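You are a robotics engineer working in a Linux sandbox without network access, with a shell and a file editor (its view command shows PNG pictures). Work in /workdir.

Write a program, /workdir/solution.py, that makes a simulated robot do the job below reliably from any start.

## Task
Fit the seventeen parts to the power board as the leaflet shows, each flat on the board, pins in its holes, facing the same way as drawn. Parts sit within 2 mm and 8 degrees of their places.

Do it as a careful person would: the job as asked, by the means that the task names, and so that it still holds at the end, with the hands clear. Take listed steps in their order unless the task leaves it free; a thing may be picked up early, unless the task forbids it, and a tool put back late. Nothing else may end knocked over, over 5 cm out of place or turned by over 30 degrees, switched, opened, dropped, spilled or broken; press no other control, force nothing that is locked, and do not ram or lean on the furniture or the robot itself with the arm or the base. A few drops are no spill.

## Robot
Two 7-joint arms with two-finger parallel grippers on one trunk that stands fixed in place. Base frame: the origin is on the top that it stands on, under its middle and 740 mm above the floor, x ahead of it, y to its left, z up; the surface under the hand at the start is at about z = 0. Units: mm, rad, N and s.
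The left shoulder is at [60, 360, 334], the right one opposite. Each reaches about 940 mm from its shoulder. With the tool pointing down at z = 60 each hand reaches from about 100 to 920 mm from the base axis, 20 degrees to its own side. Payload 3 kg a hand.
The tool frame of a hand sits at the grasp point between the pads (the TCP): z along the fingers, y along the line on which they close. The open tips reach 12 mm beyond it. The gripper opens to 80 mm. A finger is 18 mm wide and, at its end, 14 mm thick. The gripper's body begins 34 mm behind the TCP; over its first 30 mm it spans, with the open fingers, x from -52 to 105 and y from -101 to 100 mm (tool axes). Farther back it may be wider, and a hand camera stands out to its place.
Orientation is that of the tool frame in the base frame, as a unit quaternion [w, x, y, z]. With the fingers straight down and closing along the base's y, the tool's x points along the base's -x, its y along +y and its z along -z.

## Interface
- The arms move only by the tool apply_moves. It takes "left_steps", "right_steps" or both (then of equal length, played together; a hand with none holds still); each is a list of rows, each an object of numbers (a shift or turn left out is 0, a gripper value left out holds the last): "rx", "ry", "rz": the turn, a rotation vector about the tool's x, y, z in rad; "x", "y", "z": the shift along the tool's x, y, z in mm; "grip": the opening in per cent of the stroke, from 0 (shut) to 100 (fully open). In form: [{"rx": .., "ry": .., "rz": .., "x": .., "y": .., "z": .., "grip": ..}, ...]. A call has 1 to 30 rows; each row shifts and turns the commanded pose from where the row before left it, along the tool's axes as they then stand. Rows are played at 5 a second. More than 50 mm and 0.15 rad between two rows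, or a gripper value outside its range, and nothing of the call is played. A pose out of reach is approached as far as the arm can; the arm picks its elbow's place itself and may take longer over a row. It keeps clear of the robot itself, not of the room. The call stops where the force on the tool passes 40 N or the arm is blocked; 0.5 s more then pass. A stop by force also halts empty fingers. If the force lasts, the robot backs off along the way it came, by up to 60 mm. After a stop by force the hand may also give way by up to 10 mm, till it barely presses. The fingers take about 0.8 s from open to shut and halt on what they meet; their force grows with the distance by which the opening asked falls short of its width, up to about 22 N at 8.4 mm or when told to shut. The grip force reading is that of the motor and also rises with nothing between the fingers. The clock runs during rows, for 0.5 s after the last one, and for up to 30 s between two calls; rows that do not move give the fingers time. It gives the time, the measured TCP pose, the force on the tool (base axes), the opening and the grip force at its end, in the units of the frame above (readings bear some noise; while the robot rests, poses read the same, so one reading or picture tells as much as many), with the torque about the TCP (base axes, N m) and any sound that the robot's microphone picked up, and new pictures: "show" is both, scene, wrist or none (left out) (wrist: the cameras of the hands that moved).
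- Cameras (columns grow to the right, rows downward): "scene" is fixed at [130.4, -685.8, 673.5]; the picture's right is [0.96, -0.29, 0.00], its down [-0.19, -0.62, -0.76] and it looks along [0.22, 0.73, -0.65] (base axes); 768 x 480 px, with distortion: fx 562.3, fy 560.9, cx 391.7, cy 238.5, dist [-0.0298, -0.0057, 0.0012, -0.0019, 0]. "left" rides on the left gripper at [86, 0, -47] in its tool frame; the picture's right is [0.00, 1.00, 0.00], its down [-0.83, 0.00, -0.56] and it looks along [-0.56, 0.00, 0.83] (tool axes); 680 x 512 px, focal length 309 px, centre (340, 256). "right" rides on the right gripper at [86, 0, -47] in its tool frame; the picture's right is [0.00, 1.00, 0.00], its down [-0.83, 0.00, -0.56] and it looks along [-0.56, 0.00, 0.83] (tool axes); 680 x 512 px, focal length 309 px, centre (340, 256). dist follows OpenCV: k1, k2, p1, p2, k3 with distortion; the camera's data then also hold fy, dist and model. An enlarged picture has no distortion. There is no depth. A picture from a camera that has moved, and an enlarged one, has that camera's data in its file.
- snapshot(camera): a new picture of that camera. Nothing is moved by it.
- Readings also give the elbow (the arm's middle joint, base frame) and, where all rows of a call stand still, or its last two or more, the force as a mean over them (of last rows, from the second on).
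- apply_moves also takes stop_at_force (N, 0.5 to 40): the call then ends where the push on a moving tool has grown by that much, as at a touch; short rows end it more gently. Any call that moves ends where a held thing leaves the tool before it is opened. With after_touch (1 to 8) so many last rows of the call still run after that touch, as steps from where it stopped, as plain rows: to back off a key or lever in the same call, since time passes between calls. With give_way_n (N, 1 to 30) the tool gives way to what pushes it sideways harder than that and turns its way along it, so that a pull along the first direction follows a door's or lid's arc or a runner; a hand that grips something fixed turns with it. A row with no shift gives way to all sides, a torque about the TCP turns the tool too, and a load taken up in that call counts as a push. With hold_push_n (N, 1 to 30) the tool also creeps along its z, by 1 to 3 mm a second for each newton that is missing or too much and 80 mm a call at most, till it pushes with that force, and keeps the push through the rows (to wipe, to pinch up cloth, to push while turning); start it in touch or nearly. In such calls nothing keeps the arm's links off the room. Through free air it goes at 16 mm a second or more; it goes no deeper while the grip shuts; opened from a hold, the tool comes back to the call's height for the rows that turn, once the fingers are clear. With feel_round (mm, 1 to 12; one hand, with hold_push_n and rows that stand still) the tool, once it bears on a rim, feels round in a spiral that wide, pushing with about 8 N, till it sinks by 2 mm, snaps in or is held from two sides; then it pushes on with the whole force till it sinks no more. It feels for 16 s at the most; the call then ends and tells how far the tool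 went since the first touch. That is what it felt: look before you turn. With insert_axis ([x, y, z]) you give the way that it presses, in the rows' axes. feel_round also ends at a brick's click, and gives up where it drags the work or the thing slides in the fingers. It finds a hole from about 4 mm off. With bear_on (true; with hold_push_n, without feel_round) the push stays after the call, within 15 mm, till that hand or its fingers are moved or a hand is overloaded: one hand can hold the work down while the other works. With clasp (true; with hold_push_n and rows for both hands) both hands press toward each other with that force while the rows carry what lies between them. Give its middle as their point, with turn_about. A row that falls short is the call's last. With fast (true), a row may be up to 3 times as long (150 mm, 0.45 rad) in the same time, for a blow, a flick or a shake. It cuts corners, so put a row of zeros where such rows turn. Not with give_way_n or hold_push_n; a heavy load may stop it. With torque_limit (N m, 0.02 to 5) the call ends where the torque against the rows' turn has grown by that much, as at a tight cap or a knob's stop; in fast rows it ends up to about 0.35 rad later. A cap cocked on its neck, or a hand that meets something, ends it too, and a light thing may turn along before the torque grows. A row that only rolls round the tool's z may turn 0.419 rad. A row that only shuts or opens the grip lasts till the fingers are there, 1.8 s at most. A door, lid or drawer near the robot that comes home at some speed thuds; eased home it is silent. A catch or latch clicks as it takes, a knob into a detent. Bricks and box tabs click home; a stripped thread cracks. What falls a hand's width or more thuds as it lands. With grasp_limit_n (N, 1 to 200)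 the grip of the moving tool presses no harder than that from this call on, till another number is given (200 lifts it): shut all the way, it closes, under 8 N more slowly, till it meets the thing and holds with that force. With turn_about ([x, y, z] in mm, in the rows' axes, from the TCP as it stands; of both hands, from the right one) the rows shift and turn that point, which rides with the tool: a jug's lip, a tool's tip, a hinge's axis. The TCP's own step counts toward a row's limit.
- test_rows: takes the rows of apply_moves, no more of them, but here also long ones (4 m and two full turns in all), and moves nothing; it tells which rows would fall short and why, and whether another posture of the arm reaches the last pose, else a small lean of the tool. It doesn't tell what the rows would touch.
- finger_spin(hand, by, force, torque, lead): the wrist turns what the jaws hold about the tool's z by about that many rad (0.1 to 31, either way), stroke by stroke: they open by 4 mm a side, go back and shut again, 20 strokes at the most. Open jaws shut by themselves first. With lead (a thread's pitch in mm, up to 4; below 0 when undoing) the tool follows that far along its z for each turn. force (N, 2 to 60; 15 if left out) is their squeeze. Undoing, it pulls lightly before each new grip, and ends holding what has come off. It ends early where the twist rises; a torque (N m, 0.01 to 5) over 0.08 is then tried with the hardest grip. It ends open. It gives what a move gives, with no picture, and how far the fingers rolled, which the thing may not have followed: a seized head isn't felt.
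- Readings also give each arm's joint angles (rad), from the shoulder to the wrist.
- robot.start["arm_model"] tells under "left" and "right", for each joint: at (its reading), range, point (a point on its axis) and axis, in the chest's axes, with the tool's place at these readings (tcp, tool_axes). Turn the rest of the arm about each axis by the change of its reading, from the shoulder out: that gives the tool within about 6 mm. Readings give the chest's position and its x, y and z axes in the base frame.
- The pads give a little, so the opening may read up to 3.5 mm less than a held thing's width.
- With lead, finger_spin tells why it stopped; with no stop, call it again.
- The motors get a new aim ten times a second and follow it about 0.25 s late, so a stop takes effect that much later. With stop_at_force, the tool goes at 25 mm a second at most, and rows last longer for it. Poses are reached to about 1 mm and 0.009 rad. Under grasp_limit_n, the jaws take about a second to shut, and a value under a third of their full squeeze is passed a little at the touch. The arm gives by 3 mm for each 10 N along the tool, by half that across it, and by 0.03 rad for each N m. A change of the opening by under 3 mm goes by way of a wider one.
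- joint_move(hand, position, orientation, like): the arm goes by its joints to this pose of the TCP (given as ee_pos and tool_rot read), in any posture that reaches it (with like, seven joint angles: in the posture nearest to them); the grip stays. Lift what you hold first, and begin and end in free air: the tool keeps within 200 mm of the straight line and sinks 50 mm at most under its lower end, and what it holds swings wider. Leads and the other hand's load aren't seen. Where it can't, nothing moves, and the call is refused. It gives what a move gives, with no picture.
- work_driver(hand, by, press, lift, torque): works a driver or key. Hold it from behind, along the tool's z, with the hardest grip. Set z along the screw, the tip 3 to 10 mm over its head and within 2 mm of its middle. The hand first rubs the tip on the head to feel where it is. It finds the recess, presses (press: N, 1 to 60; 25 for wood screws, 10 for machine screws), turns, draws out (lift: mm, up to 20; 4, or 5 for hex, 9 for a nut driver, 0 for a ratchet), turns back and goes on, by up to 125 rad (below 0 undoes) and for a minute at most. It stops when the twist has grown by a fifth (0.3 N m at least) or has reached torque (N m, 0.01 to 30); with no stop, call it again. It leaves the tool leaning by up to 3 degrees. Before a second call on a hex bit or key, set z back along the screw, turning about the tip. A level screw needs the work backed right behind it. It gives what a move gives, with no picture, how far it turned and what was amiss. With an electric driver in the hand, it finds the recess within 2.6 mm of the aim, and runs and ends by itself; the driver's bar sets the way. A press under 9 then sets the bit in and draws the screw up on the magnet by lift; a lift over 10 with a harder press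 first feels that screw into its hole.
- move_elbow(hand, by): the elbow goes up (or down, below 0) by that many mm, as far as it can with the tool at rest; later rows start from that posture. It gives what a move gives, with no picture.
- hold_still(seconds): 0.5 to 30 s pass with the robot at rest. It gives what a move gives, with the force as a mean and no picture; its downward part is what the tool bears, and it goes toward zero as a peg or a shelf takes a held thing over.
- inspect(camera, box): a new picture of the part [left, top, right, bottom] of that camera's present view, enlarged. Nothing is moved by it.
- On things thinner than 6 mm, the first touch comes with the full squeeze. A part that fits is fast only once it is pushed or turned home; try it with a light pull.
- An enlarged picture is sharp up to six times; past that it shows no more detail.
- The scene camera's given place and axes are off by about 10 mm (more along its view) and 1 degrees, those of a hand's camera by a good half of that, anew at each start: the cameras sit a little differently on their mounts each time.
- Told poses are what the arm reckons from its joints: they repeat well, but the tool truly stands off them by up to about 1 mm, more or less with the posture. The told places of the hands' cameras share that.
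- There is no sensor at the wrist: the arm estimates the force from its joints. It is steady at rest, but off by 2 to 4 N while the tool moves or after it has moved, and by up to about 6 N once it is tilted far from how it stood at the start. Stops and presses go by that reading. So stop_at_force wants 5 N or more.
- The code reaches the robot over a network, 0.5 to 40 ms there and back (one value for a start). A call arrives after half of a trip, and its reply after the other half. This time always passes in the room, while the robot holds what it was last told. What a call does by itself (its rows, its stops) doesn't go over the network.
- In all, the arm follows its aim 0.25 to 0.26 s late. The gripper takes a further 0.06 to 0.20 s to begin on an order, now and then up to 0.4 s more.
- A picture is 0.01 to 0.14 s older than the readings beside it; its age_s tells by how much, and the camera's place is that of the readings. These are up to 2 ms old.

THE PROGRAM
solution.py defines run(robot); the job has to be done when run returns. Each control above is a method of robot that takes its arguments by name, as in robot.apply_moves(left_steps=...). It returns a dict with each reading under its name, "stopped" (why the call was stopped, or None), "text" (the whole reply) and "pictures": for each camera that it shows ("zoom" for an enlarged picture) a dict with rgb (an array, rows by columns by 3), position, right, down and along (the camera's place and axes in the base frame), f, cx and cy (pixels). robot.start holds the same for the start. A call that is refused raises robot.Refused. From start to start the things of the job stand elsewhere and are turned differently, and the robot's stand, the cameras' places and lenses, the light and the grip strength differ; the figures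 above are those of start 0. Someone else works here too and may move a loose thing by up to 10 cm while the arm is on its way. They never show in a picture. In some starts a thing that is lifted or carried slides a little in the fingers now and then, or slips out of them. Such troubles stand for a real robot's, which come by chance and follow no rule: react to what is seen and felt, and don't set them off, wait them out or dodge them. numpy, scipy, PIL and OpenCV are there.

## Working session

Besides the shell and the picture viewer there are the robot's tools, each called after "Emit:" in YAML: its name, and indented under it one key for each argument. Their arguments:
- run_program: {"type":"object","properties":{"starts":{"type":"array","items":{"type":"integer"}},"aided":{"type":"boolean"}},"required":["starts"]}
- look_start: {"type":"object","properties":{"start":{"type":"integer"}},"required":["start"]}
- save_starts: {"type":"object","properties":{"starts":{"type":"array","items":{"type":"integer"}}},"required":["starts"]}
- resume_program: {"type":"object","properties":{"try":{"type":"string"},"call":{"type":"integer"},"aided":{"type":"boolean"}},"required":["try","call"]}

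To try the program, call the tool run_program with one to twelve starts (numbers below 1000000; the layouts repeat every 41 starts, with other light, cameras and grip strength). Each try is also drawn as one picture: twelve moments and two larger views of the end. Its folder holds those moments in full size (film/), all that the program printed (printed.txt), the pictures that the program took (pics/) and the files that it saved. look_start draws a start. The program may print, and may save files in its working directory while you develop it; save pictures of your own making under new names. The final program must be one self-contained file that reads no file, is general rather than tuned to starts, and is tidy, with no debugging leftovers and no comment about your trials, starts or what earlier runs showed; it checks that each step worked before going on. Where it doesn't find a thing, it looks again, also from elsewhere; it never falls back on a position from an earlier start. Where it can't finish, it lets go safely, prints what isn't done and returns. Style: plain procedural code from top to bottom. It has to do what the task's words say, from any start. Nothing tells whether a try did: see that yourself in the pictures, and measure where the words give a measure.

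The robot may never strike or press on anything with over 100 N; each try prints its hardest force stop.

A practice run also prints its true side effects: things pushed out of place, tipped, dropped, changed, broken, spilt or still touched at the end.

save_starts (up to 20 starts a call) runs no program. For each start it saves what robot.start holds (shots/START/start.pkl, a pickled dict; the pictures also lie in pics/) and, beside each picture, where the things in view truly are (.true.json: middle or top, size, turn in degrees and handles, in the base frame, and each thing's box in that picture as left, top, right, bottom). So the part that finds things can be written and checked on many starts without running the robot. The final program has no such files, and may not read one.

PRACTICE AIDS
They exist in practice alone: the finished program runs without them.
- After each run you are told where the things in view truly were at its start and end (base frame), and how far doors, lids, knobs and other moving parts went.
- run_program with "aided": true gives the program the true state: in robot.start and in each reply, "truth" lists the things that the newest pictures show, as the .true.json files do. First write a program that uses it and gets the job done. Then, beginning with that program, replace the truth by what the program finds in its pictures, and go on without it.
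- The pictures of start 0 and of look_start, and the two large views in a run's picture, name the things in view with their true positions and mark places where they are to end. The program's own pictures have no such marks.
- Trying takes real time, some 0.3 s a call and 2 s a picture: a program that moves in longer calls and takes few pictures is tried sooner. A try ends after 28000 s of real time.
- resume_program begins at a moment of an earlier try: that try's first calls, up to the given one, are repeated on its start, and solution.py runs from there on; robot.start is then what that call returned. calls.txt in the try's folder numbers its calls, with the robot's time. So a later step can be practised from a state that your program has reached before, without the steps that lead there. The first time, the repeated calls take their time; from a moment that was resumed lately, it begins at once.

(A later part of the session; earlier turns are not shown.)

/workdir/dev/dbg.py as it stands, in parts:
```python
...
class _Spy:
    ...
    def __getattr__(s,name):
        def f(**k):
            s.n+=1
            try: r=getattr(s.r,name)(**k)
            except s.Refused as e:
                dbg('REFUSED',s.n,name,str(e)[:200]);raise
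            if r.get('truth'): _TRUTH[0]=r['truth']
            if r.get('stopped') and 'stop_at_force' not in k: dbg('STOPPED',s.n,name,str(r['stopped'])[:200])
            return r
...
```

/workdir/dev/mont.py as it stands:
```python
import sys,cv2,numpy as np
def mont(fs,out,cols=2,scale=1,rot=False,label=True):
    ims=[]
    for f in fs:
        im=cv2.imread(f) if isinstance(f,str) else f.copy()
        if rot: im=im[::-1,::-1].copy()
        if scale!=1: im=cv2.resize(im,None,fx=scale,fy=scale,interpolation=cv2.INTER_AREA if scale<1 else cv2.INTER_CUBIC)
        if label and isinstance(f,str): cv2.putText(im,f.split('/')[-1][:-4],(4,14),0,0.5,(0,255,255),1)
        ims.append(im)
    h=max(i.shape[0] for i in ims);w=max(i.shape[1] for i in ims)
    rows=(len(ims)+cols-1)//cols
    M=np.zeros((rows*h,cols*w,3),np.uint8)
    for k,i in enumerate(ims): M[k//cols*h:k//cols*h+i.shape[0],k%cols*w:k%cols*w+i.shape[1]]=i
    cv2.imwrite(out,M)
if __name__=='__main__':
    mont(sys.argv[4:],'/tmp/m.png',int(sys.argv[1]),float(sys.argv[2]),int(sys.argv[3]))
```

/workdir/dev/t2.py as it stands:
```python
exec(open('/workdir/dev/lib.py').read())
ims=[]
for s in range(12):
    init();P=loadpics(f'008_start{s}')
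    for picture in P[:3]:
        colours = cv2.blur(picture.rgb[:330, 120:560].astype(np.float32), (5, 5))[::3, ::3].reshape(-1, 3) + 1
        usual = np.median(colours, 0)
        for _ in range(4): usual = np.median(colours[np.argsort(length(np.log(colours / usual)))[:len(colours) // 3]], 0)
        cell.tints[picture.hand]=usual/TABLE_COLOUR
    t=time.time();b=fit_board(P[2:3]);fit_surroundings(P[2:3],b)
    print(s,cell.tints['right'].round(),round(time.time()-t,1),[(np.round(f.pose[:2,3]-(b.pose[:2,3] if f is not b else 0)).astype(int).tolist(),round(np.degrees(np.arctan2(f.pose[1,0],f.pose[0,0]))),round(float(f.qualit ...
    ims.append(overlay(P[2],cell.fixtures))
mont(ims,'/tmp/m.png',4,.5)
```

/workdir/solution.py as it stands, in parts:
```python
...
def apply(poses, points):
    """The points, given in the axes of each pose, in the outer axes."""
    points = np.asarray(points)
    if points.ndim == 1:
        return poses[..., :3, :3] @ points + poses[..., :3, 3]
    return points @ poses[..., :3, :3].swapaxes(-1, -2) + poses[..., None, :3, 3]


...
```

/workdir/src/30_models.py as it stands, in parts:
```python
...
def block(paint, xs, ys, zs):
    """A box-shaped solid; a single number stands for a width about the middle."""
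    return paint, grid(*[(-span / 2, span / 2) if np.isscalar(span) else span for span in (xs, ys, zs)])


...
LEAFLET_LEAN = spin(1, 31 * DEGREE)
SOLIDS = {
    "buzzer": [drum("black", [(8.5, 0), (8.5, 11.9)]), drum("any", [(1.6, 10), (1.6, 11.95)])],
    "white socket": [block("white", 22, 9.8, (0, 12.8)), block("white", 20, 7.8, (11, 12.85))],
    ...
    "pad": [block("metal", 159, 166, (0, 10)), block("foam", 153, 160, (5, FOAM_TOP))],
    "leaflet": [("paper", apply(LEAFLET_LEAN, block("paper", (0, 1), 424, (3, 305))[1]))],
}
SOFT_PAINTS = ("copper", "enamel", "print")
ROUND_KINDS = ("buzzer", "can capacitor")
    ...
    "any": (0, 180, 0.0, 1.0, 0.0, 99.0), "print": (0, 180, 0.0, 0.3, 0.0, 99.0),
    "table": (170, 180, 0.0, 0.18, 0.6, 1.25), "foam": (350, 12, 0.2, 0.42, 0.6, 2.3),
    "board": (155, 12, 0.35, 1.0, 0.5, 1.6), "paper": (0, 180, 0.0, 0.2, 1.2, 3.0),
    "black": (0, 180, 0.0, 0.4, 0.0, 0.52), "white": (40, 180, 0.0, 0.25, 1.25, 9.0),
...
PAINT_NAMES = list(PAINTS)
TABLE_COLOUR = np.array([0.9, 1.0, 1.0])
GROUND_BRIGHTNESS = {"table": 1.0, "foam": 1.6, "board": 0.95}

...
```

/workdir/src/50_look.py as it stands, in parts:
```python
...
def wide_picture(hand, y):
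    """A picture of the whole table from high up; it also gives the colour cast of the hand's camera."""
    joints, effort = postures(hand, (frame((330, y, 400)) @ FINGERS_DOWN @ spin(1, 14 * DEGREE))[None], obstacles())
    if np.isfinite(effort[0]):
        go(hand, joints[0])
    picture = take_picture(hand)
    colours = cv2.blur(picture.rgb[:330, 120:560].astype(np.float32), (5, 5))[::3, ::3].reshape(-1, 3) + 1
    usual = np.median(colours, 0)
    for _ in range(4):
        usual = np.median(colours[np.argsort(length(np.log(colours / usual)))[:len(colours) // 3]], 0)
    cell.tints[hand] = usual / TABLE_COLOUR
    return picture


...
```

View /tmp/m.png

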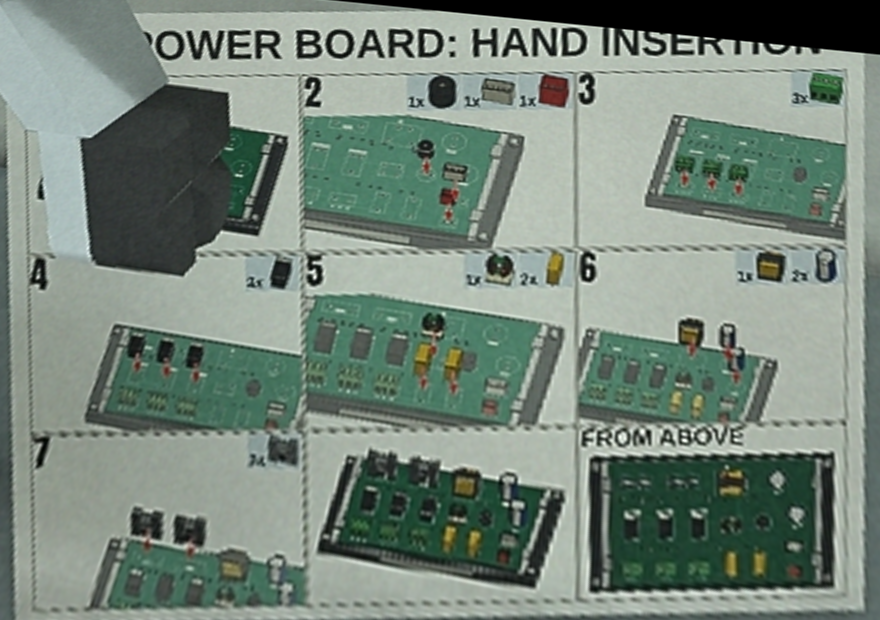

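```bash
cd /workdir; python3 - <<'E'
p='src/30_models.py';s=open(p).read()
s=s.replace('''    "leaflet": [("paper", apply(LEAFLET_LEAN, block("paper", (0, 1), 424, (3, 305))[1]))],
''','''    "leaflet": [(paint, apply(LEAFLET_LEAN, corners)) for paint, corners in [block("paper", (0, 1), 424, (3, 305))]
                + [block("drawing", (-0.2, 0.5), span[:2], span[2:]) for span in LEAFLET_DRAWINGS]],
''')
s=s.replace('''SOLIDS = {
''','''LEAFLET_DRAWINGS = [(90, 190, 202, 247), (-22, 67, 197, 250), (-202, -122, 205, 242), (70, 157, 97, 137),
                    (-42, 67, 105, 157), (-155, -75, 100, 137), (70, 157, 8, 32), (-45, 45, 32, 70), (-186, -85, 18, 79)]
SOLIDS = {
''')
s=s.replace('SOFT_PAINTS = ("copper", "enamel", "print")','SOFT_PAINTS = ("copper", "enamel", "print", "drawing")')
s=s.replace('"paper": (0, 180, 0.0, 0.2, 1.2, 3.0),','"paper": (0, 180, 0.0, 0.25, 0.8, 3.0),\n    "drawing": (140, 25, 0.22, 1.0, 0.15, 2.0),')
s=s.replace('"table": (170, 180, 0.0, 0.18, 0.6, 1.25), "foam": (350, 12, 0.2, 0.42, 0.6, 2.3)','"table": (0, 180, 0.0, 0.08, 0.6, 1.2), "foam": (353, 12, 0.22, 0.48, 0.6, 2.5)').replace('"board": (155, 12, 0.35','"board": (152, 14, 0.3').replace('"foam": 1.6','"foam": 1.75')
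s=s.replace('TABLE_COLOUR = np.array([0.9, 1.0, 1.0])\n','')
open(p,'w').write(s)
for p in('src/50_look.py','dev/t2.py','dev/t1.py'):
    s=open(p).read();s=s.replace(' / TABLE_COLOUR','').replace('/TABLE_COLOUR','');open(p,'w').write(s)
E
python3 dev/t2.py; cat src/*.py dev/dbg.py /tmp/run2.py > solution.py
```

```text
0 [112. 117. 114.] 0.7 [([311, 71], -90, 0.55), ([0, 262], 0, 0.8), ([-4, -238], -2, 0.84), ([151, -13], 11, 0.46)]
1 [82. 85. 80.] 0.4 [([262, 72], -90, 0.52), ([2, 264], 0, 0.83), ([-2, -265], -1, 0.82), ([170, 88], -1, 0.43)]
2 [105. 110. 103.] 0.4 [([321, 117], -90, 0.42), ([0, 258], 0, 0.76), ([9, -252], -5, 0.79), ([177, 29], 2, 0.49)]
3 [111. 112. 102.] 0.5 [([317, -28], -91, 0.6), ([6, 241], -5, 0.72), ([0, -287], -5, 0.87), ([186, 19], 0, 0.48)]
4 [77. 87. 81.] 0.5 [([222, -76], -90, 0.44), ([-1, 264], 0, 0.8), ([-13, -253], 2, 0.79), ([176, 19], 3, 0.56)]
5 [82. 86. 86.] 0.4 [([307, 29], -90, 0.6), ([-2, 264], 1, 0.78), ([0, -263], 1, 0.77), ([165, 37], -1, 0.4)]
6 [102. 110. 107.] 0.4 [([316, 21], -90, 0.49), ([21, 291], -9, 0.76), ([13, -300], -1, 0.76), ([154, -98], -2, 0.5)]
7 [95. 92. 85.] 0.4 [([313, 18], -91, 0.46), ([0, 259], 0, 0.76), ([-18, -261], 0, 0.71), ([145, 10], -4, 0.43)]
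8 [81. 83. 81.] 0.4 [([316, 14], -90, 0.63), ([-2, 262], 1, 0.76), ([1, -267], 0, 0.83), ([180, 40], -2, 0.59)]
9 [102. 105. 103.] 0.4 [([322, -84], -90, 0.53), ([1, 259], 0, 0.66), ([-2, -261], 0, 0.8), ([132, -16], -3, 0.58)]
10 [106. 113. 107.] 0.4 [([323, 27], -91, 0.48), ([3, 267], -1, 0.69), ([-69, -300], -4, 0.71), ([172, -42], 6, 0.52)]
11 [112. 120. 124.] 0.5 [([317, -383], -90, 0.44), ([1, 265], 0, 0.85), ([5, -240], -2, 0.56), ([176, 10], -3, 0.65)]
```

View /tmp/m.png

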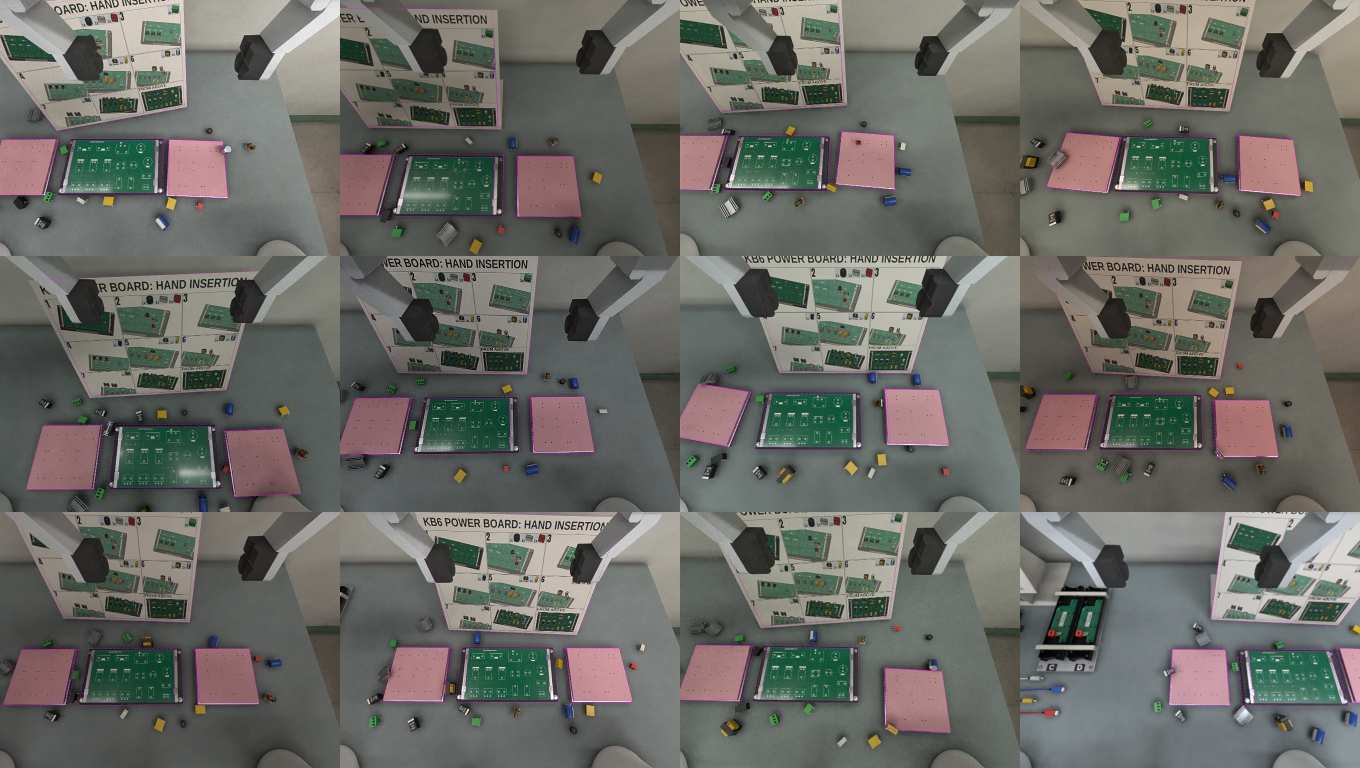

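Emit:
run_program:
  starts: [4,9,11]
  aided: true

```text
start 4: the program ran to its end; ended at 256 s after 200 calls; force stops 0; side effects: none; picture: runs/009_start4/film.png
truly, at the start (base frame, mm): heat sink middle [98.0, 132.0, 7.0], turned 145.0 degrees; heat sink middle [282.0, 71.0, 21.0], turned -17.0 degrees; transformer middle [83.0, -31.0, 18.0], turned -56.0 degrees; striped relay middle [316.0, -7.0, 11.0], turned -71.0 degrees; striped relay middle [327.0, 108.0, 11.0], turned 165.0 degrees; terminal block middle [358.0, 184.0, 7.0], turned -72.0 degrees; terminal block middle [305.0, 158.0, 9.0], turned 75.0 degrees; terminal block middle [128.0, 84.0, 7.0], turned 162.0 degrees; can capacitor middle [106.0, -173.0, 11.0], turned -89.0 degrees; can capacitor middle [335.0, -268.0, 11.0], turned 57.0 degrees; ring choke middle [217.0, -445.0, 15.0], turned -37.0 degrees; film capacitor middle [330.0, -430.0, 6.0], turned -161.0 degrees; film capacitor middle [321.0, -70.0, 6.0], turned 167.0 degrees; round buzzer middle [327.0, -136.0, 8.0], turned 21.0 degrees; wide white socket middle [93.0, -225.0, 9.0], turned -76.0 degrees; small red socket middle [180.0, -237.0, 9.0], turned -37.0 degrees
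truly, at the end (base frame, mm): heat sink middle [98.0, 132.0, 7.0], turned 145.0 degrees; heat sink middle [282.0, 71.0, 21.0], turned -17.0 degrees; transformer middle [83.0, -31.0, 18.0], turned -56.0 degrees; striped relay middle [316.0, -7.0, 11.0], turned -71.0 degrees; striped relay middle [354.0, 274.0, 11.0], turned 152.0 degrees; striped relay middle [327.0, 108.0, 11.0], turned 165.0 degrees; terminal block middle [358.0, 184.0, 7.0], turned -72.0 degrees; terminal block middle [305.0, 158.0, 9.0], turned 75.0 degrees; terminal block middle [128.0, 84.0, 7.0], turned 162.0 degrees; can capacitor middle [106.0, -173.0, 11.0], turned -89.0 degrees; can capacitor middle [335.0, -268.0, 11.0], turned 57.0 degrees; ring choke middle [217.0, -445.0, 15.0], turned -37.0 degrees; film capacitor middle [330.0, -430.0, 6.0], turned -161.0 degrees; film capacitor middle [321.0, -70.0, 6.0], turned 167.0 degrees; round buzzer middle [327.0, -136.0, 8.0], turned 21.0 degrees; wide white socket middle [93.0, -225.0, 9.0], turned -76.0 degrees
True 48.5
16 110.0
10.510569184

start 9: the program ran to its end; ended at 239 s after 197 calls; force stops 0; side effects: none; picture: runs/009_start9/film.png
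truly, at the start (base frame, mm): heat sink middle [472.0, 193.0, 7.0], turned 125.0 degrees; heat sink middle [311.0, 275.0, 19.0], turned -150.0 degrees; transformer middle [271.0, 82.0, 18.0], turned -173.0 degrees; striped relay middle [243.0, 288.0, 11.0], turned 35.0 degrees; striped relay middle [217.0, 37.0, 11.0], turned 154.0 degrees; striped relay middle [181.0, 166.0, 11.0], turned -59.0 degrees; terminal block middle [408.0, 280.0, 7.0], turned -179.0 degrees; terminal block middle [187.0, 275.0, 7.0], turned 17.0 degrees; terminal block middle [185.0, 2.0, 7.0], turned 87.0 degrees; can capacitor middle [421.0, 18.0, 11.0], turned 91.0 degrees; can capacitor middle [215.0, -248.0, 11.0], turned 89.0 degrees; ring choke middle [210.0, -105.0, 15.0], turned 160.0 degrees; film capacitor middle [343.0, -236.0, 10.0], turned 79.0 degrees; film capacitor middle [215.0, -308.0, 6.0], turned 82.0 degrees; round buzzer middle [168.0, -254.0, 8.0], turned 95.0 degrees; wide white socket middle [395.0, -499.0, 9.0], turned -30.0 degrees
truly, at the end (base frame, mm): heat sink middle [472.0, 193.0, 7.0], turned 125.0 degrees; heat sink middle [311.0, 275.0, 19.0], turned -150.0 degrees; transformer middle [271.0, 82.0, 18.0], turned -173.0 degrees; striped relay middle [243.0, 288.0, 11.0], turned 35.0 degrees; striped relay middle [217.0, 37.0, 11.0], turned 154.0 degrees; striped relay middle [181.0, 166.0, 11.0], turned -59.0 degrees; terminal block middle [408.0, 280.0, 7.0], turned -179.0 degrees; terminal block middle [187.0, 275.0, 7.0], turned 17.0 degrees; terminal block middle [185.0, 2.0, 7.0], turned 87.0 degrees; can capacitor middle [421.0, 18.0, 11.0], turned 91.0 degrees; can capacitor middle [215.0, -248.0, 11.0], turned 89.0 degrees; ring choke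 middle [210.0, -105.0, 15.0], turned 160.0 degrees; film capacitor middle [343.0, -236.0, 10.0], turned 79.0 degrees; film capacitor middle [215.0, -308.0, 6.0], turned 82.0 degrees; round buzzer middle [168.0, -254.0, 8.0], turned 95.0 degrees; wide white socket middle [395.0, -499.0, 9.0], turned -30.0 degrees
True 39.6
16 95.2
9.800186009

start 11: the program ran to its end; ended at 217 s after 190 calls; force stops 0; side effects: none; picture: runs/009_start11/film.png
truly, at the start (base frame, mm): heat sink middle [208.0, -232.0, 7.0], turned 42.0 degrees; heat sink middle [427.0, -130.0, 7.0], turned 28.0 degrees; transformer middle [197.0, -335.0, 18.0], turned 22.0 degrees; striped relay middle [209.0, -68.0, 11.0], turned -46.0 degrees; striped relay middle [322.0, -34.0, 24.0], turned 27.0 degrees; striped relay middle [465.0, -116.0, 11.0], turned -27.0 degrees; terminal block middle [411.0, -369.0, 7.0], turned 106.0 degrees; terminal block middle [341.0, -222.0, 7.0], turned -174.0 degrees; terminal block middle [232.0, -6.0, 7.0], turned 12.0 degrees; can capacitor middle [207.0, -522.0, 11.0], turned 61.0 degrees; can capacitor middle [167.0, -424.0, 11.0], turned -15.0 degrees; ring choke middle [176.0, -682.0, 15.0], turned -15.0 degrees; film capacitor middle [173.0, -630.0, 6.0], turned -66.0 degrees; film capacitor middle [463.0, -633.0, 6.0], turned 140.0 degrees; round buzzer middle [353.0, -756.0, 8.0], turned 117.0 degrees; wide white socket middle [393.0, -755.0, 9.0], turned 81.0 degrees
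truly, at the end (base frame, mm): heat sink middle [208.0, -232.0, 7.0], turned 42.0 degrees; heat sink middle [427.0, -130.0, 7.0], turned 28.0 degrees; transformer middle [197.0, -335.0, 18.0], turned 22.0 degrees; striped relay middle [209.0, -68.0, 11.0], turned -46.0 degrees; striped relay middle [322.0, -34.0, 24.0], turned 27.0 degrees; striped relay middle [465.0, -116.0, 11.0], turned -27.0 degrees; terminal block middle [411.0, -369.0, 7.0], turned 106.0 degrees; terminal block middle [341.0, -222.0, 7.0], turned -174.0 degrees; terminal block middle [232.0, -6.0, 7.0], turned 12.0 degrees; can capacitor middle [207.0, -522.0, 11.0], turned 61.0 degrees; can capacitor middle [167.0, -424.0, 11.0], turned -15.0 degrees; film capacitor middle [463.0, -633.0, 6.0], turned 140.0 degrees; round buzzer middle [353.0, -756.0, 8.0], turned 117.0 degrees; wide white socket middle [393.0, -755.0, 9.0], turned 81.0 degrees; small red socket middle [230.0, -665.0, 5.0], turned -30.0 degrees; pink kitting pad middle [315.0, -118.0, 9.0], turned -90.0 degrees
True 48.9
16 90.7
9.742486826
```

```bash
cd /workdir; grep -hE "SHORT|REFUSED|STOPPED| [012]$" runs/009_*/dbg.txt | cut -c1-330; du -sh runs/009_start4; df -h /workdir | tail -1; python3 dev/mont.py 5 0.4 1 $(for i in $(seq 11 30); do printf "runs/009_start4/v%03d.png " $i; done)
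```

```text
[42|3|9] REFUSED 27 joint_move it found no way there; nothing moved
[42|3|9] REFUSED 28 joint_move it found no way there; nothing moved
[159|8|55] REFUSED 133 joint_move it found no way there; nothing moved
[161|8|56] REFUSED 136 joint_move it found no way there; nothing moved
[161|8|56] REFUSED 137 joint_move it found no way there; nothing moved
[35|3|9] REFUSED 28 joint_move it found no way there; nothing moved
[124|7|39] REFUSED 100 joint_move it found no way there; nothing moved
69M	runs/009_start4
/dev/vda        252G  1.9G   80G   3% /
```

View /tmp/m.png

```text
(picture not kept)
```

```bash
cd /workdir; sed -i "s|dbg('REFUSED',s.n,name,str(e)\[:200\]);raise|dbg('REFUSED',s.n,name,str(e)[:60],k.get('hand'),'hand' in k and np.round(joints_of(k['hand']),2).tolist(),np.round(k.get('like',0),2).tolist(),np.round(k.get('position',0)).tolist());raise|" dev/dbg.py; cat src/*.py dev/dbg.py /tmp/run2.py > solution.py; grep -c REFUSED runs/009_*/dbg.txt; sed -n 24,30p runs/009_start4/calls.txt | cut -c1-300
```

```text
runs/009_start11/dbg.txt:5
runs/009_start4/dbg.txt:0
runs/009_start9/dbg.txt:2
24 36.7 s joint_move
25 36.7 s inspect
26 39.5 s joint_move
27 41.6 s joint_move
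28 41.6 s inspect
29 44.1 s joint_move
30 44.1 s inspect
```

Emit:
run_program:
  starts: [0,1,2,3,5,6,7,8,10]
  aided: true

```text
start 0: the program ran to its end; ended at 213 s after 196 calls; force stops 0; side effects: none; picture: runs/010_start0/film.png
truly, at the start (base frame, mm): heat sink middle [253.0, 431.0, 16.0], turned 28.0 degrees; heat sink middle [474.0, 347.0, 7.0], turned 95.0 degrees; transformer middle [321.0, 476.0, 18.0], turned -9.0 degrees; striped relay middle [221.0, 307.0, 10.0], turned -38.0 degrees; striped relay middle [201.0, 382.0, 11.0], turned -106.0 degrees; striped relay middle [173.0, 234.0, 11.0], turned -25.0 degrees; terminal block middle [359.0, 227.0, 7.0], turned 32.0 degrees; terminal block middle [201.0, 418.0, 7.0], turned 86.0 degrees; terminal block middle [233.0, 236.0, 7.0], turned -13.0 degrees; can capacitor middle [171.0, -71.0, 11.0], turned -46.0 degrees; can capacitor middle [353.0, -247.0, 32.0], turned -155.0 degrees; ring choke middle [368.0, -327.0, 15.0], turned 51.0 degrees; film capacitor middle [217.0, -90.0, 6.0], turned 90.0 degrees; film capacitor middle [221.0, 75.0, 6.0], turned 116.0 degrees; round buzzer middle [419.0, -212.0, 8.0], turned -76.0 degrees; wide white socket middle [225.0, 147.0, 10.0], turned 64.0 degrees
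truly, at the end (base frame, mm): heat sink middle [253.0, 431.0, 16.0], turned 28.0 degrees; heat sink middle [474.0, 347.0, 7.0], turned 95.0 degrees; transformer middle [321.0, 476.0, 18.0], turned -9.0 degrees; striped relay middle [221.0, 307.0, 10.0], turned -38.0 degrees; striped relay middle [201.0, 382.0, 11.0], turned -106.0 degrees; striped relay middle [173.0, 234.0, 11.0], turned -25.0 degrees; terminal block middle [359.0, 227.0, 7.0], turned 32.0 degrees; terminal block middle [201.0, 418.0, 7.0], turned 86.0 degrees; terminal block middle [233.0, 236.0, 7.0], turned -13.0 degrees; can capacitor middle [171.0, -71.0, 11.0], turned -46.0 degrees; can capacitor middle [353.0, -247.0, 32.0], turned -155.0 degrees; ring choke middle [368.0, -327.0, 15.0], turned 51.0 degrees; film capacitor middle [217.0, -90.0, 6.0], turned 90.0 degrees; film capacitor middle [221.0, 75.0, 6.0], turned 116.0 degrees; round buzzer middle [419.0, -212.0, 8.0], turned -76.0 degrees; wide white socket middle [225.0, 147.0, 10.0], turned 64.0 degrees
True 37.0
16 85.0
10.488698268

start 1: the program ran to its end; ended at 258 s after 198 calls; force stops 0; side effects: none; picture: runs/010_start1/film.png
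truly, at the start (base frame, mm): heat sink middle [304.0, 472.0, 7.0], turned -177.0 degrees; heat sink middle [146.0, 67.0, 7.0], turned 51.0 degrees; transformer middle [248.0, 441.0, 18.0], turned 84.0 degrees; striped relay middle [361.0, 231.0, 11.0], turned -137.0 degrees; striped relay middle [187.0, 230.0, 8.0], turned -103.0 degrees; striped relay middle [361.0, 331.0, 11.0], turned -114.0 degrees; terminal block middle [152.0, 191.0, 7.0], turned -95.0 degrees; terminal block middle [376.0, 294.0, 11.0], turned -69.0 degrees; can capacitor middle [149.0, -253.0, 11.0], turned -114.0 degrees; can capacitor middle [378.0, -98.0, 11.0], turned 94.0 degrees; ring choke middle [387.0, -223.0, 15.0], turned -61.0 degrees; film capacitor middle [285.0, -332.0, 6.0], turned -118.0 degrees; film capacitor middle [121.0, -10.0, 6.0], turned 64.0 degrees; round buzzer middle [150.0, -212.0, 8.0], turned -110.0 degrees; wide white socket middle [387.0, 35.0, 9.0], turned 47.0 degrees; small red socket middle [158.0, -69.0, 5.0], turned -107.0 degrees
truly, at the end (base frame, mm): heat sink middle [304.0, 472.0, 7.0], turned -177.0 degrees; heat sink middle [146.0, 67.0, 7.0], turned 51.0 degrees; transformer middle [248.0, 441.0, 18.0], turned 84.0 degrees; striped relay middle [361.0, 231.0, 11.0], turned -137.0 degrees; striped relay middle [187.0, 230.0, 8.0], turned -103.0 degrees; striped relay middle [361.0, 331.0, 11.0], turned -114.0 degrees; terminal block middle [152.0, 191.0, 7.0], turned -95.0 degrees; terminal block middle [376.0, 294.0, 11.0], turned -69.0 degrees; terminal block middle [162.0, 465.0, 7.0], turned 23.0 degrees; can capacitor middle [149.0, -253.0, 11.0], turned -114.0 degrees; can capacitor middle [378.0, -98.0, 11.0], turned 94.0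 degrees; ring choke middle [387.0, -223.0, 15.0], turned -61.0 degrees; film capacitor middle [285.0, -332.0, 6.0], turned -118.0 degrees; film capacitor middle [121.0, -10.0, 6.0], turned 64.0 degrees; round buzzer middle [150.0, -212.0, 8.0], turned -110.0 degrees; wide white socket middle [387.0, 35.0, 9.0], turned 47.0 degrees
True 38.2
16 86.0
10.72216748

start 2: the program ran to its end; ended at 227 s after 188 calls; force stops 0; side effects: none; picture: runs/010_start2/film.png
truly, at the start (base frame, mm): heat sink middle [196.0, 239.0, 7.0], turned -46.0 degrees; heat sink middle [434.0, 357.0, 7.0], turned 16.0 degrees; transformer middle [371.0, 522.0, 18.0], turned 64.0 degrees; striped relay middle [312.0, 277.0, 8.0], turned 85.0 degrees; striped relay middle [415.0, 485.0, 11.0], turned 6.0 degrees; striped relay middle [405.0, 298.0, 11.0], turned -4.0 degrees; terminal block middle [220.0, 139.0, 7.0], turned -41.0 degrees; terminal block middle [198.0, 439.0, 7.0], turned -72.0 degrees; terminal block middle [240.0, 290.0, 9.0], turned -175.0 degrees; can capacitor middle [290.0, -239.0, 11.0], turned -6.0 degrees; can capacitor middle [212.0, -190.0, 11.0], turned -166.0 degrees; ring choke middle [208.0, 51.0, 15.0], turned 122.0 degrees; film capacitor middle [248.0, -35.0, 13.0], turned -25.0 degrees; film capacitor middle [413.0, 107.0, 6.0], turned 67.0 degrees; round buzzer middle [436.0, -128.0, 8.0], turned -3.0 degrees; wide white socket middle [366.0, -243.0, 5.0], turned -16.0 degrees
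truly, at the end (base frame, mm): heat sink middle [196.0, 239.0, 7.0], turned -46.0 degrees; heat sink middle [446.0, 423.0, 7.0], turned 10.0 degrees; transformer middle [371.0, 522.0, 18.0], turned 64.0 degrees; striped relay middle [312.0, 277.0, 8.0], turned 85.0 degrees; striped relay middle [415.0, 485.0, 11.0], turned 6.0 degrees; striped relay middle [405.0, 298.0, 11.0], turned -4.0 degrees; terminal block middle [220.0, 139.0, 7.0], turned -41.0 degrees; terminal block middle [198.0, 439.0, 7.0], turned -72.0 degrees; terminal block middle [240.0, 290.0, 9.0], turned -175.0 degrees; can capacitor middle [290.0, -239.0, 11.0], turned -6.0 degrees; can capacitor middle [212.0, -190.0, 11.0], turned -166.0 degrees; ring choke middle [208.0, 51.0, 15.0], turned 122.0 degrees; film capacitor middle [248.0, -35.0, 13.0], turned -25.0 degrees; film capacitor middle [413.0, 107.0, 6.0], turned 67.0 degrees; round buzzer middle [436.0, -128.0, 8.0], turned -3.0 degrees; wide white socket middle [366.0, -243.0, 5.0], turned -16.0 degrees
True 38.8
16 85.5
9.876231037

start 3: the program ran to its end; ended at 218 s after 196 calls; force stops 0; side effects: none; picture: runs/010_start3/film.png
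truly, at the start (base frame, mm): heat sink middle [315.0, 279.0, 25.0], turned 58.0 degrees; heat sink middle [241.0, 362.0, 7.0], turned 119.0 degrees; transformer middle [308.0, 360.0, 18.0], turned 3.0 degrees; striped relay middle [171.0, 249.0, 11.0], turned 115.0 degrees; striped relay middle [418.0, -72.0, 11.0], turned -1.0 degrees; striped relay middle [365.0, 361.0, 11.0], turned 150.0 degrees; terminal block middle [434.0, 42.0, 7.0], turned -53.0 degrees; terminal block middle [210.0, -6.0, 7.0], turned -162.0 degrees; terminal block middle [180.0, 74.0, 7.0], turned -85.0 degrees; can capacitor middle [278.0, -199.0, 11.0], turned 0.0 degrees; can capacitor middle [163.0, -282.0, 11.0], turned -37.0 degrees; ring choke middle [211.0, -174.0, 15.0], turned 150.0 degrees; film capacitor middle [216.0, -303.0, 6.0], turned 19.0 degrees; film capacitor middle [262.0, -418.0, 6.0], turned 176.0 degrees; round buzzer middle [191.0, -216.0, 8.0], turned 122.0 degrees; wide white socket middle [227.0, -76.0, 9.0], turned -106.0 degrees
truly, at the end (base frame, mm): heat sink middle [315.0, 279.0, 25.0], turned 58.0 degrees; heat sink middle [241.0, 362.0, 7.0], turned 119.0 degrees; transformer middle [308.0, 360.0, 18.0], turned 3.0 degrees; striped relay middle [171.0, 249.0, 11.0], turned 115.0 degrees; striped relay middle [418.0, -72.0, 11.0], turned -1.0 degrees; striped relay middle [365.0, 361.0, 11.0], turned 150.0 degrees; terminal block middle [434.0, 42.0, 7.0], turned -53.0 degrees; terminal block middle [210.0, -6.0, 7.0], turned -162.0 degrees; terminal block middle [180.0, 74.0, 7.0], turned -85.0 degrees; can capacitor middle [278.0, -199.0, 11.0], turned 0.0 degrees; can capacitor middle [163.0, -282.0, 11.0], turned -37.0 degrees; ring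 choke middle [211.0, -174.0, 15.0], turned 150.0 degrees; film capacitor middle [216.0, -303.0, 6.0], turned 19.0 degrees; film capacitor middle [262.0, -418.0, 6.0], turned 176.0 degrees; round buzzer middle [191.0, -216.0, 8.0], turned 122.0 degrees; wide white socket middle [227.0, -76.0, 9.0], turned -106.0 degrees
True 37.5
16 87.0
9.854198246

start 5: the program ran to its end; ended at 245 s after 197 calls; force stops 0; side effects: none; picture: runs/010_start5/film.png
truly, at the start (base frame, mm): heat sink middle [221.0, 304.0, 15.0], turned -175.0 degrees; heat sink middle [397.0, 428.0, 7.0], turned 110.0 degrees; transformer middle [269.0, 405.0, 18.0], turned -167.0 degrees; striped relay middle [197.0, 233.0, 11.0], turned -116.0 degrees; striped relay middle [430.0, 371.0, 11.0], turned -30.0 degrees; striped relay middle [213.0, 377.0, 11.0], turned 20.0 degrees; terminal block middle [313.0, 178.0, 7.0], turned -178.0 degrees; terminal block middle [422.0, 270.0, 7.0], turned -110.0 degrees; terminal block middle [443.0, 185.0, 7.0], turned -85.0 degrees; can capacitor middle [434.0, -302.0, 11.0], turned 92.0 degrees; ring choke middle [460.0, -217.0, 15.0], turned 161.0 degrees; film capacitor middle [418.0, -90.0, 6.0], turned 23.0 degrees; film capacitor middle [183.0, 31.0, 6.0], turned -126.0 degrees; round buzzer middle [444.0, -266.0, 8.0], turned -124.0 degrees; wide white socket middle [348.0, -374.0, 9.0], turned 88.0 degrees; small red socket middle [199.0, -86.0, 9.0], turned 0.0 degrees
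truly, at the end (base frame, mm): heat sink middle [221.0, 304.0, 15.0], turned -175.0 degrees; heat sink middle [397.0, 428.0, 7.0], turned 110.0 degrees; transformer middle [269.0, 405.0, 18.0], turned -167.0 degrees; striped relay middle [197.0, 233.0, 11.0], turned -116.0 degrees; striped relay middle [430.0, 371.0, 11.0], turned -30.0 degrees; striped relay middle [213.0, 377.0, 11.0], turned 20.0 degrees; terminal block middle [313.0, 178.0, 7.0], turned -178.0 degrees; terminal block middle [422.0, 270.0, 7.0], turned -110.0 degrees; terminal block middle [443.0, 185.0, 7.0], turned -85.0 degrees; can capacitor middle [196.0, -150.0, 11.0], turned -39.0 degrees; can capacitor middle [434.0, -302.0, 11.0], turned 92.0 degrees; ring choke middle [460.0, -217.0, 15.0], turned 161.0 degrees; film capacitor middle [418.0, -90.0, 6.0], turned 23.0 degrees; film capacitor middle [183.0, 31.0, 6.0], turned -126.0 degrees; round buzzer middle [444.0, -266.0, 8.0], turned -124.0 degrees; wide white socket middle [348.0, -374.0, 9.0], turned 88.0 degrees
True 38.5
16 89.4
9.968049687

start 6: the program ran to its end; ended at 237 s after 201 calls; force stops 0; side effects: none; picture: runs/010_start6/film.png
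truly, at the start (base frame, mm): heat sink middle [438.0, 345.0, 16.0], turned -70.0 degrees; heat sink middle [195.0, 387.0, 7.0], turned -85.0 degrees; transformer middle [180.0, 69.0, 18.0], turned -40.0 degrees; striped relay middle [184.0, 264.0, 11.0], turned 85.0 degrees; striped relay middle [216.0, 256.0, 8.0], turned 29.0 degrees; striped relay middle [183.0, 137.0, 11.0], turned -41.0 degrees; terminal block middle [373.0, 178.0, 7.0], turned 94.0 degrees; terminal block middle [209.0, 325.0, 7.0], turned 144.0 degrees; terminal block middle [471.0, 292.0, 7.0], turned -64.0 degrees; can capacitor middle [435.0, -296.0, 11.0], turned 89.0 degrees; can capacitor middle [441.0, -159.0, 11.0], turned 93.0 degrees; ring choke middle [363.0, -173.0, 7.0], turned 179.0 degrees; film capacitor middle [213.0, -175.0, 6.0], turned -86.0 degrees; film capacitor middle [192.0, -92.0, 6.0], turned 136.0 degrees; round buzzer middle [238.0, -251.0, 8.0], turned 115.0 degrees; wide white socket middle [183.0, -144.0, 9.0], turned 149.0 degrees
truly, at the end (base frame, mm): heat sink middle [438.0, 345.0, 16.0], turned -70.0 degrees; heat sink middle [195.0, 387.0, 7.0], turned -85.0 degrees; transformer middle [180.0, 69.0, 18.0], turned -40.0 degrees; striped relay middle [184.0, 264.0, 11.0], turned 85.0 degrees; striped relay middle [216.0, 256.0, 8.0], turned 29.0 degrees; striped relay middle [183.0, 137.0, 11.0], turned -41.0 degrees; terminal block middle [373.0, 178.0, 7.0], turned 94.0 degrees; terminal block middle [209.0, 325.0, 7.0], turned 144.0 degrees; terminal block middle [471.0, 292.0, 7.0], turned -64.0 degrees; can capacitor middle [435.0, -296.0, 11.0], turned 89.0 degrees; can capacitor middle [441.0, -159.0, 11.0], turned 93.0 degrees; ring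 choke middle [363.0, -173.0, 7.0], turned 179.0 degrees; film capacitor middle [213.0, -175.0, 6.0], turned -86.0 degrees; film capacitor middle [192.0, -92.0, 6.0], turned 136.0 degrees; round buzzer middle [238.0, -251.0, 8.0], turned 115.0 degrees; wide white socket middle [183.0, -144.0, 9.0], turned 149.0 degrees
True 35.1
16 86.8
9.860420667

start 7: the program ran to its end; ended at 223 s after 192 calls; force stops 0; side effects: none; picture: runs/010_start7/film.png
truly, at the start (base frame, mm): heat sink middle [435.0, 101.0, 7.0], turned 100.0 degrees; heat sink middle [199.0, 92.0, 15.0], turned -108.0 degrees; transformer middle [399.0, 418.0, 18.0], turned -144.0 degrees; striped relay middle [348.0, 431.0, 11.0], turned 1.0 degrees; striped relay middle [163.0, 227.0, 11.0], turned 173.0 degrees; striped relay middle [190.0, 19.0, 11.0], turned 67.0 degrees; terminal block middle [458.0, 310.0, 7.0], turned 156.0 degrees; terminal block middle [199.0, 148.0, 7.0], turned 68.0 degrees; terminal block middle [172.0, 81.0, 7.0], turned 162.0 degrees; can capacitor middle [163.0, -186.0, 11.0], turned 136.0 degrees; can capacitor middle [288.0, -363.0, 11.0], turned 68.0 degrees; ring choke middle [191.0, -272.0, 15.0], turned -174.0 degrees; film capacitor middle [405.0, -210.0, 6.0], turned -176.0 degrees; film capacitor middle [403.0, -161.0, 6.0], turned -40.0 degrees; round buzzer middle [366.0, -383.0, 8.0], turned 174.0 degrees; wide white socket middle [228.0, -165.0, 22.0], turned -140.0 degrees
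truly, at the end (base frame, mm): heat sink middle [435.0, 101.0, 7.0], turned 100.0 degrees; heat sink middle [199.0, 92.0, 15.0], turned -108.0 degrees; transformer middle [399.0, 418.0, 18.0], turned -144.0 degrees; striped relay middle [348.0, 431.0, 11.0], turned 1.0 degrees; striped relay middle [163.0, 227.0, 11.0], turned 173.0 degrees; striped relay middle [190.0, 19.0, 11.0], turned 67.0 degrees; terminal block middle [458.0, 310.0, 7.0], turned 156.0 degrees; terminal block middle [199.0, 148.0, 7.0], turned 68.0 degrees; terminal block middle [172.0, 81.0, 7.0], turned 162.0 degrees; can capacitor middle [163.0, -186.0, 11.0], turned 136.0 degrees; can capacitor middle [288.0, -363.0, 11.0], turned 68.0 degrees; ring choke middle [191.0, -272.0, 15.0], turned -174.0 degrees; film capacitor middle [405.0, -210.0, 6.0], turned -176.0 degrees; film capacitor middle [403.0, -161.0, 6.0], turned -40.0 degrees; round buzzer middle [366.0, -383.0, 8.0], turned 174.0 degrees; wide white socket middle [228.0, -165.0, 22.0], turned -140.0 degrees
True 34.1
16 86.7
9.774439227

start 8: the program ran to its end; ended at 206 s after 185 calls; force stops 0; side effects: none; picture: runs/010_start8/film.png
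truly, at the start (base frame, mm): heat sink middle [341.0, 407.0, 7.0], turned -34.0 degrees; heat sink middle [431.0, 154.0, 7.0], turned 67.0 degrees; transformer middle [413.0, -17.0, 18.0], turned -87.0 degrees; striped relay middle [256.0, 183.0, 8.0], turned -101.0 degrees; striped relay middle [245.0, 407.0, 11.0], turned -114.0 degrees; striped relay middle [210.0, 226.0, 11.0], turned 158.0 degrees; terminal block middle [316.0, 188.0, 9.0], turned 180.0 degrees; terminal block middle [416.0, 298.0, 7.0], turned 120.0 degrees; terminal block middle [429.0, 49.0, 7.0], turned -146.0 degrees; can capacitor middle [348.0, -389.0, 11.0], turned -170.0 degrees; can capacitor middle [418.0, -220.0, 11.0], turned -115.0 degrees; ring choke middle [251.0, -356.0, 15.0], turned 55.0 degrees; film capacitor middle [189.0, -56.0, 6.0], turned 68.0 degrees; film capacitor middle [222.0, -166.0, 6.0], turned 90.0 degrees; round buzzer middle [190.0, -119.0, 8.0], turned -161.0 degrees; wide white socket middle [214.0, 37.0, 9.0], turned 148.0 degrees
truly, at the end (base frame, mm): heat sink middle [341.0, 407.0, 7.0], turned -34.0 degrees; heat sink middle [431.0, 154.0, 7.0], turned 67.0 degrees; transformer middle [413.0, -17.0, 18.0], turned -87.0 degrees; striped relay middle [256.0, 183.0, 8.0], turned -101.0 degrees; striped relay middle [245.0, 407.0, 11.0], turned -114.0 degrees; striped relay middle [210.0, 226.0, 11.0], turned 158.0 degrees; terminal block middle [316.0, 188.0, 9.0], turned 180.0 degrees; terminal block middle [416.0, 298.0, 7.0], turned 120.0 degrees; terminal block middle [429.0, 49.0, 7.0], turned -146.0 degrees; can capacitor middle [348.0, -389.0, 11.0], turned -170.0 degrees; can capacitor middle [418.0, -220.0, 11.0], turned -115.0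 degrees; ring choke middle [251.0, -356.0, 15.0], turned 55.0 degrees; film capacitor middle [189.0, -56.0, 6.0], turned 68.0 degrees; film capacitor middle [222.0, -166.0, 6.0], turned 90.0 degrees; round buzzer middle [190.0, -119.0, 8.0], turned -161.0 degrees; wide white socket middle [214.0, 37.0, 9.0], turned 148.0 degrees
True 36.7
16 91.2
10.004520976

start 10: the program ran to its end; ended at 220 s after 187 calls; force stops 0; side effects: none; picture: runs/010_start10/film.png
truly, at the start (base frame, mm): heat sink middle [450.0, 386.0, 7.0], turned -169.0 degrees; heat sink middle [447.0, 332.0, 7.0], turned 148.0 degrees; transformer middle [175.0, 198.0, 18.0], turned -126.0 degrees; striped relay middle [313.0, 409.0, 11.0], turned 113.0 degrees; striped relay middle [375.0, 181.0, 8.0], turned -117.0 degrees; striped relay middle [223.0, 189.0, 8.0], turned 21.0 degrees; terminal block middle [220.0, 9.0, 7.0], turned 149.0 degrees; terminal block middle [195.0, 96.0, 7.0], turned 28.0 degrees; terminal block middle [414.0, 245.0, 7.0], turned 100.0 degrees; can capacitor middle [423.0, 16.0, 11.0], turned -89.0 degrees; can capacitor middle [343.0, -338.0, 16.0], turned 173.0 degrees; ring choke middle [417.0, -135.0, 15.0], turned 171.0 degrees; film capacitor middle [151.0, -159.0, 6.0], turned 32.0 degrees; film capacitor middle [181.0, -200.0, 26.0], turned 149.0 degrees; round buzzer middle [429.0, -342.0, 8.0], turned -98.0 degrees; wide white socket middle [147.0, -80.0, 9.0], turned 131.0 degrees
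truly, at the end (base frame, mm): heat sink middle [450.0, 386.0, 7.0], turned -169.0 degrees; heat sink middle [447.0, 332.0, 7.0], turned 148.0 degrees; transformer middle [175.0, 198.0, 18.0], turned -126.0 degrees; striped relay middle [313.0, 409.0, 11.0], turned 113.0 degrees; striped relay middle [375.0, 181.0, 8.0], turned -117.0 degrees; striped relay middle [223.0, 189.0, 8.0], turned 21.0 degrees; terminal block middle [220.0, 9.0, 7.0], turned 149.0 degrees; terminal block middle [195.0, 96.0, 7.0], turned 28.0 degrees; terminal block middle [414.0, 245.0, 7.0], turned 100.0 degrees; can capacitor middle [423.0, 16.0, 11.0], turned -89.0 degrees; can capacitor middle [343.0, -338.0, 16.0], turned 173.0 degrees; ring choke middle [371.0, -169.0, 15.0], turned 172.0 degrees; film capacitor middle [151.0, -159.0, 6.0], turned 32.0 degrees; film capacitor middle [181.0, -200.0, 26.0], turned 149.0 degrees; round buzzer middle [429.0, -342.0, 8.0], turned -98.0 degrees; wide white socket middle [147.0, -80.0, 9.0], turned 131.0 degrees
True 35.7
16 91.8
9.612728389
```

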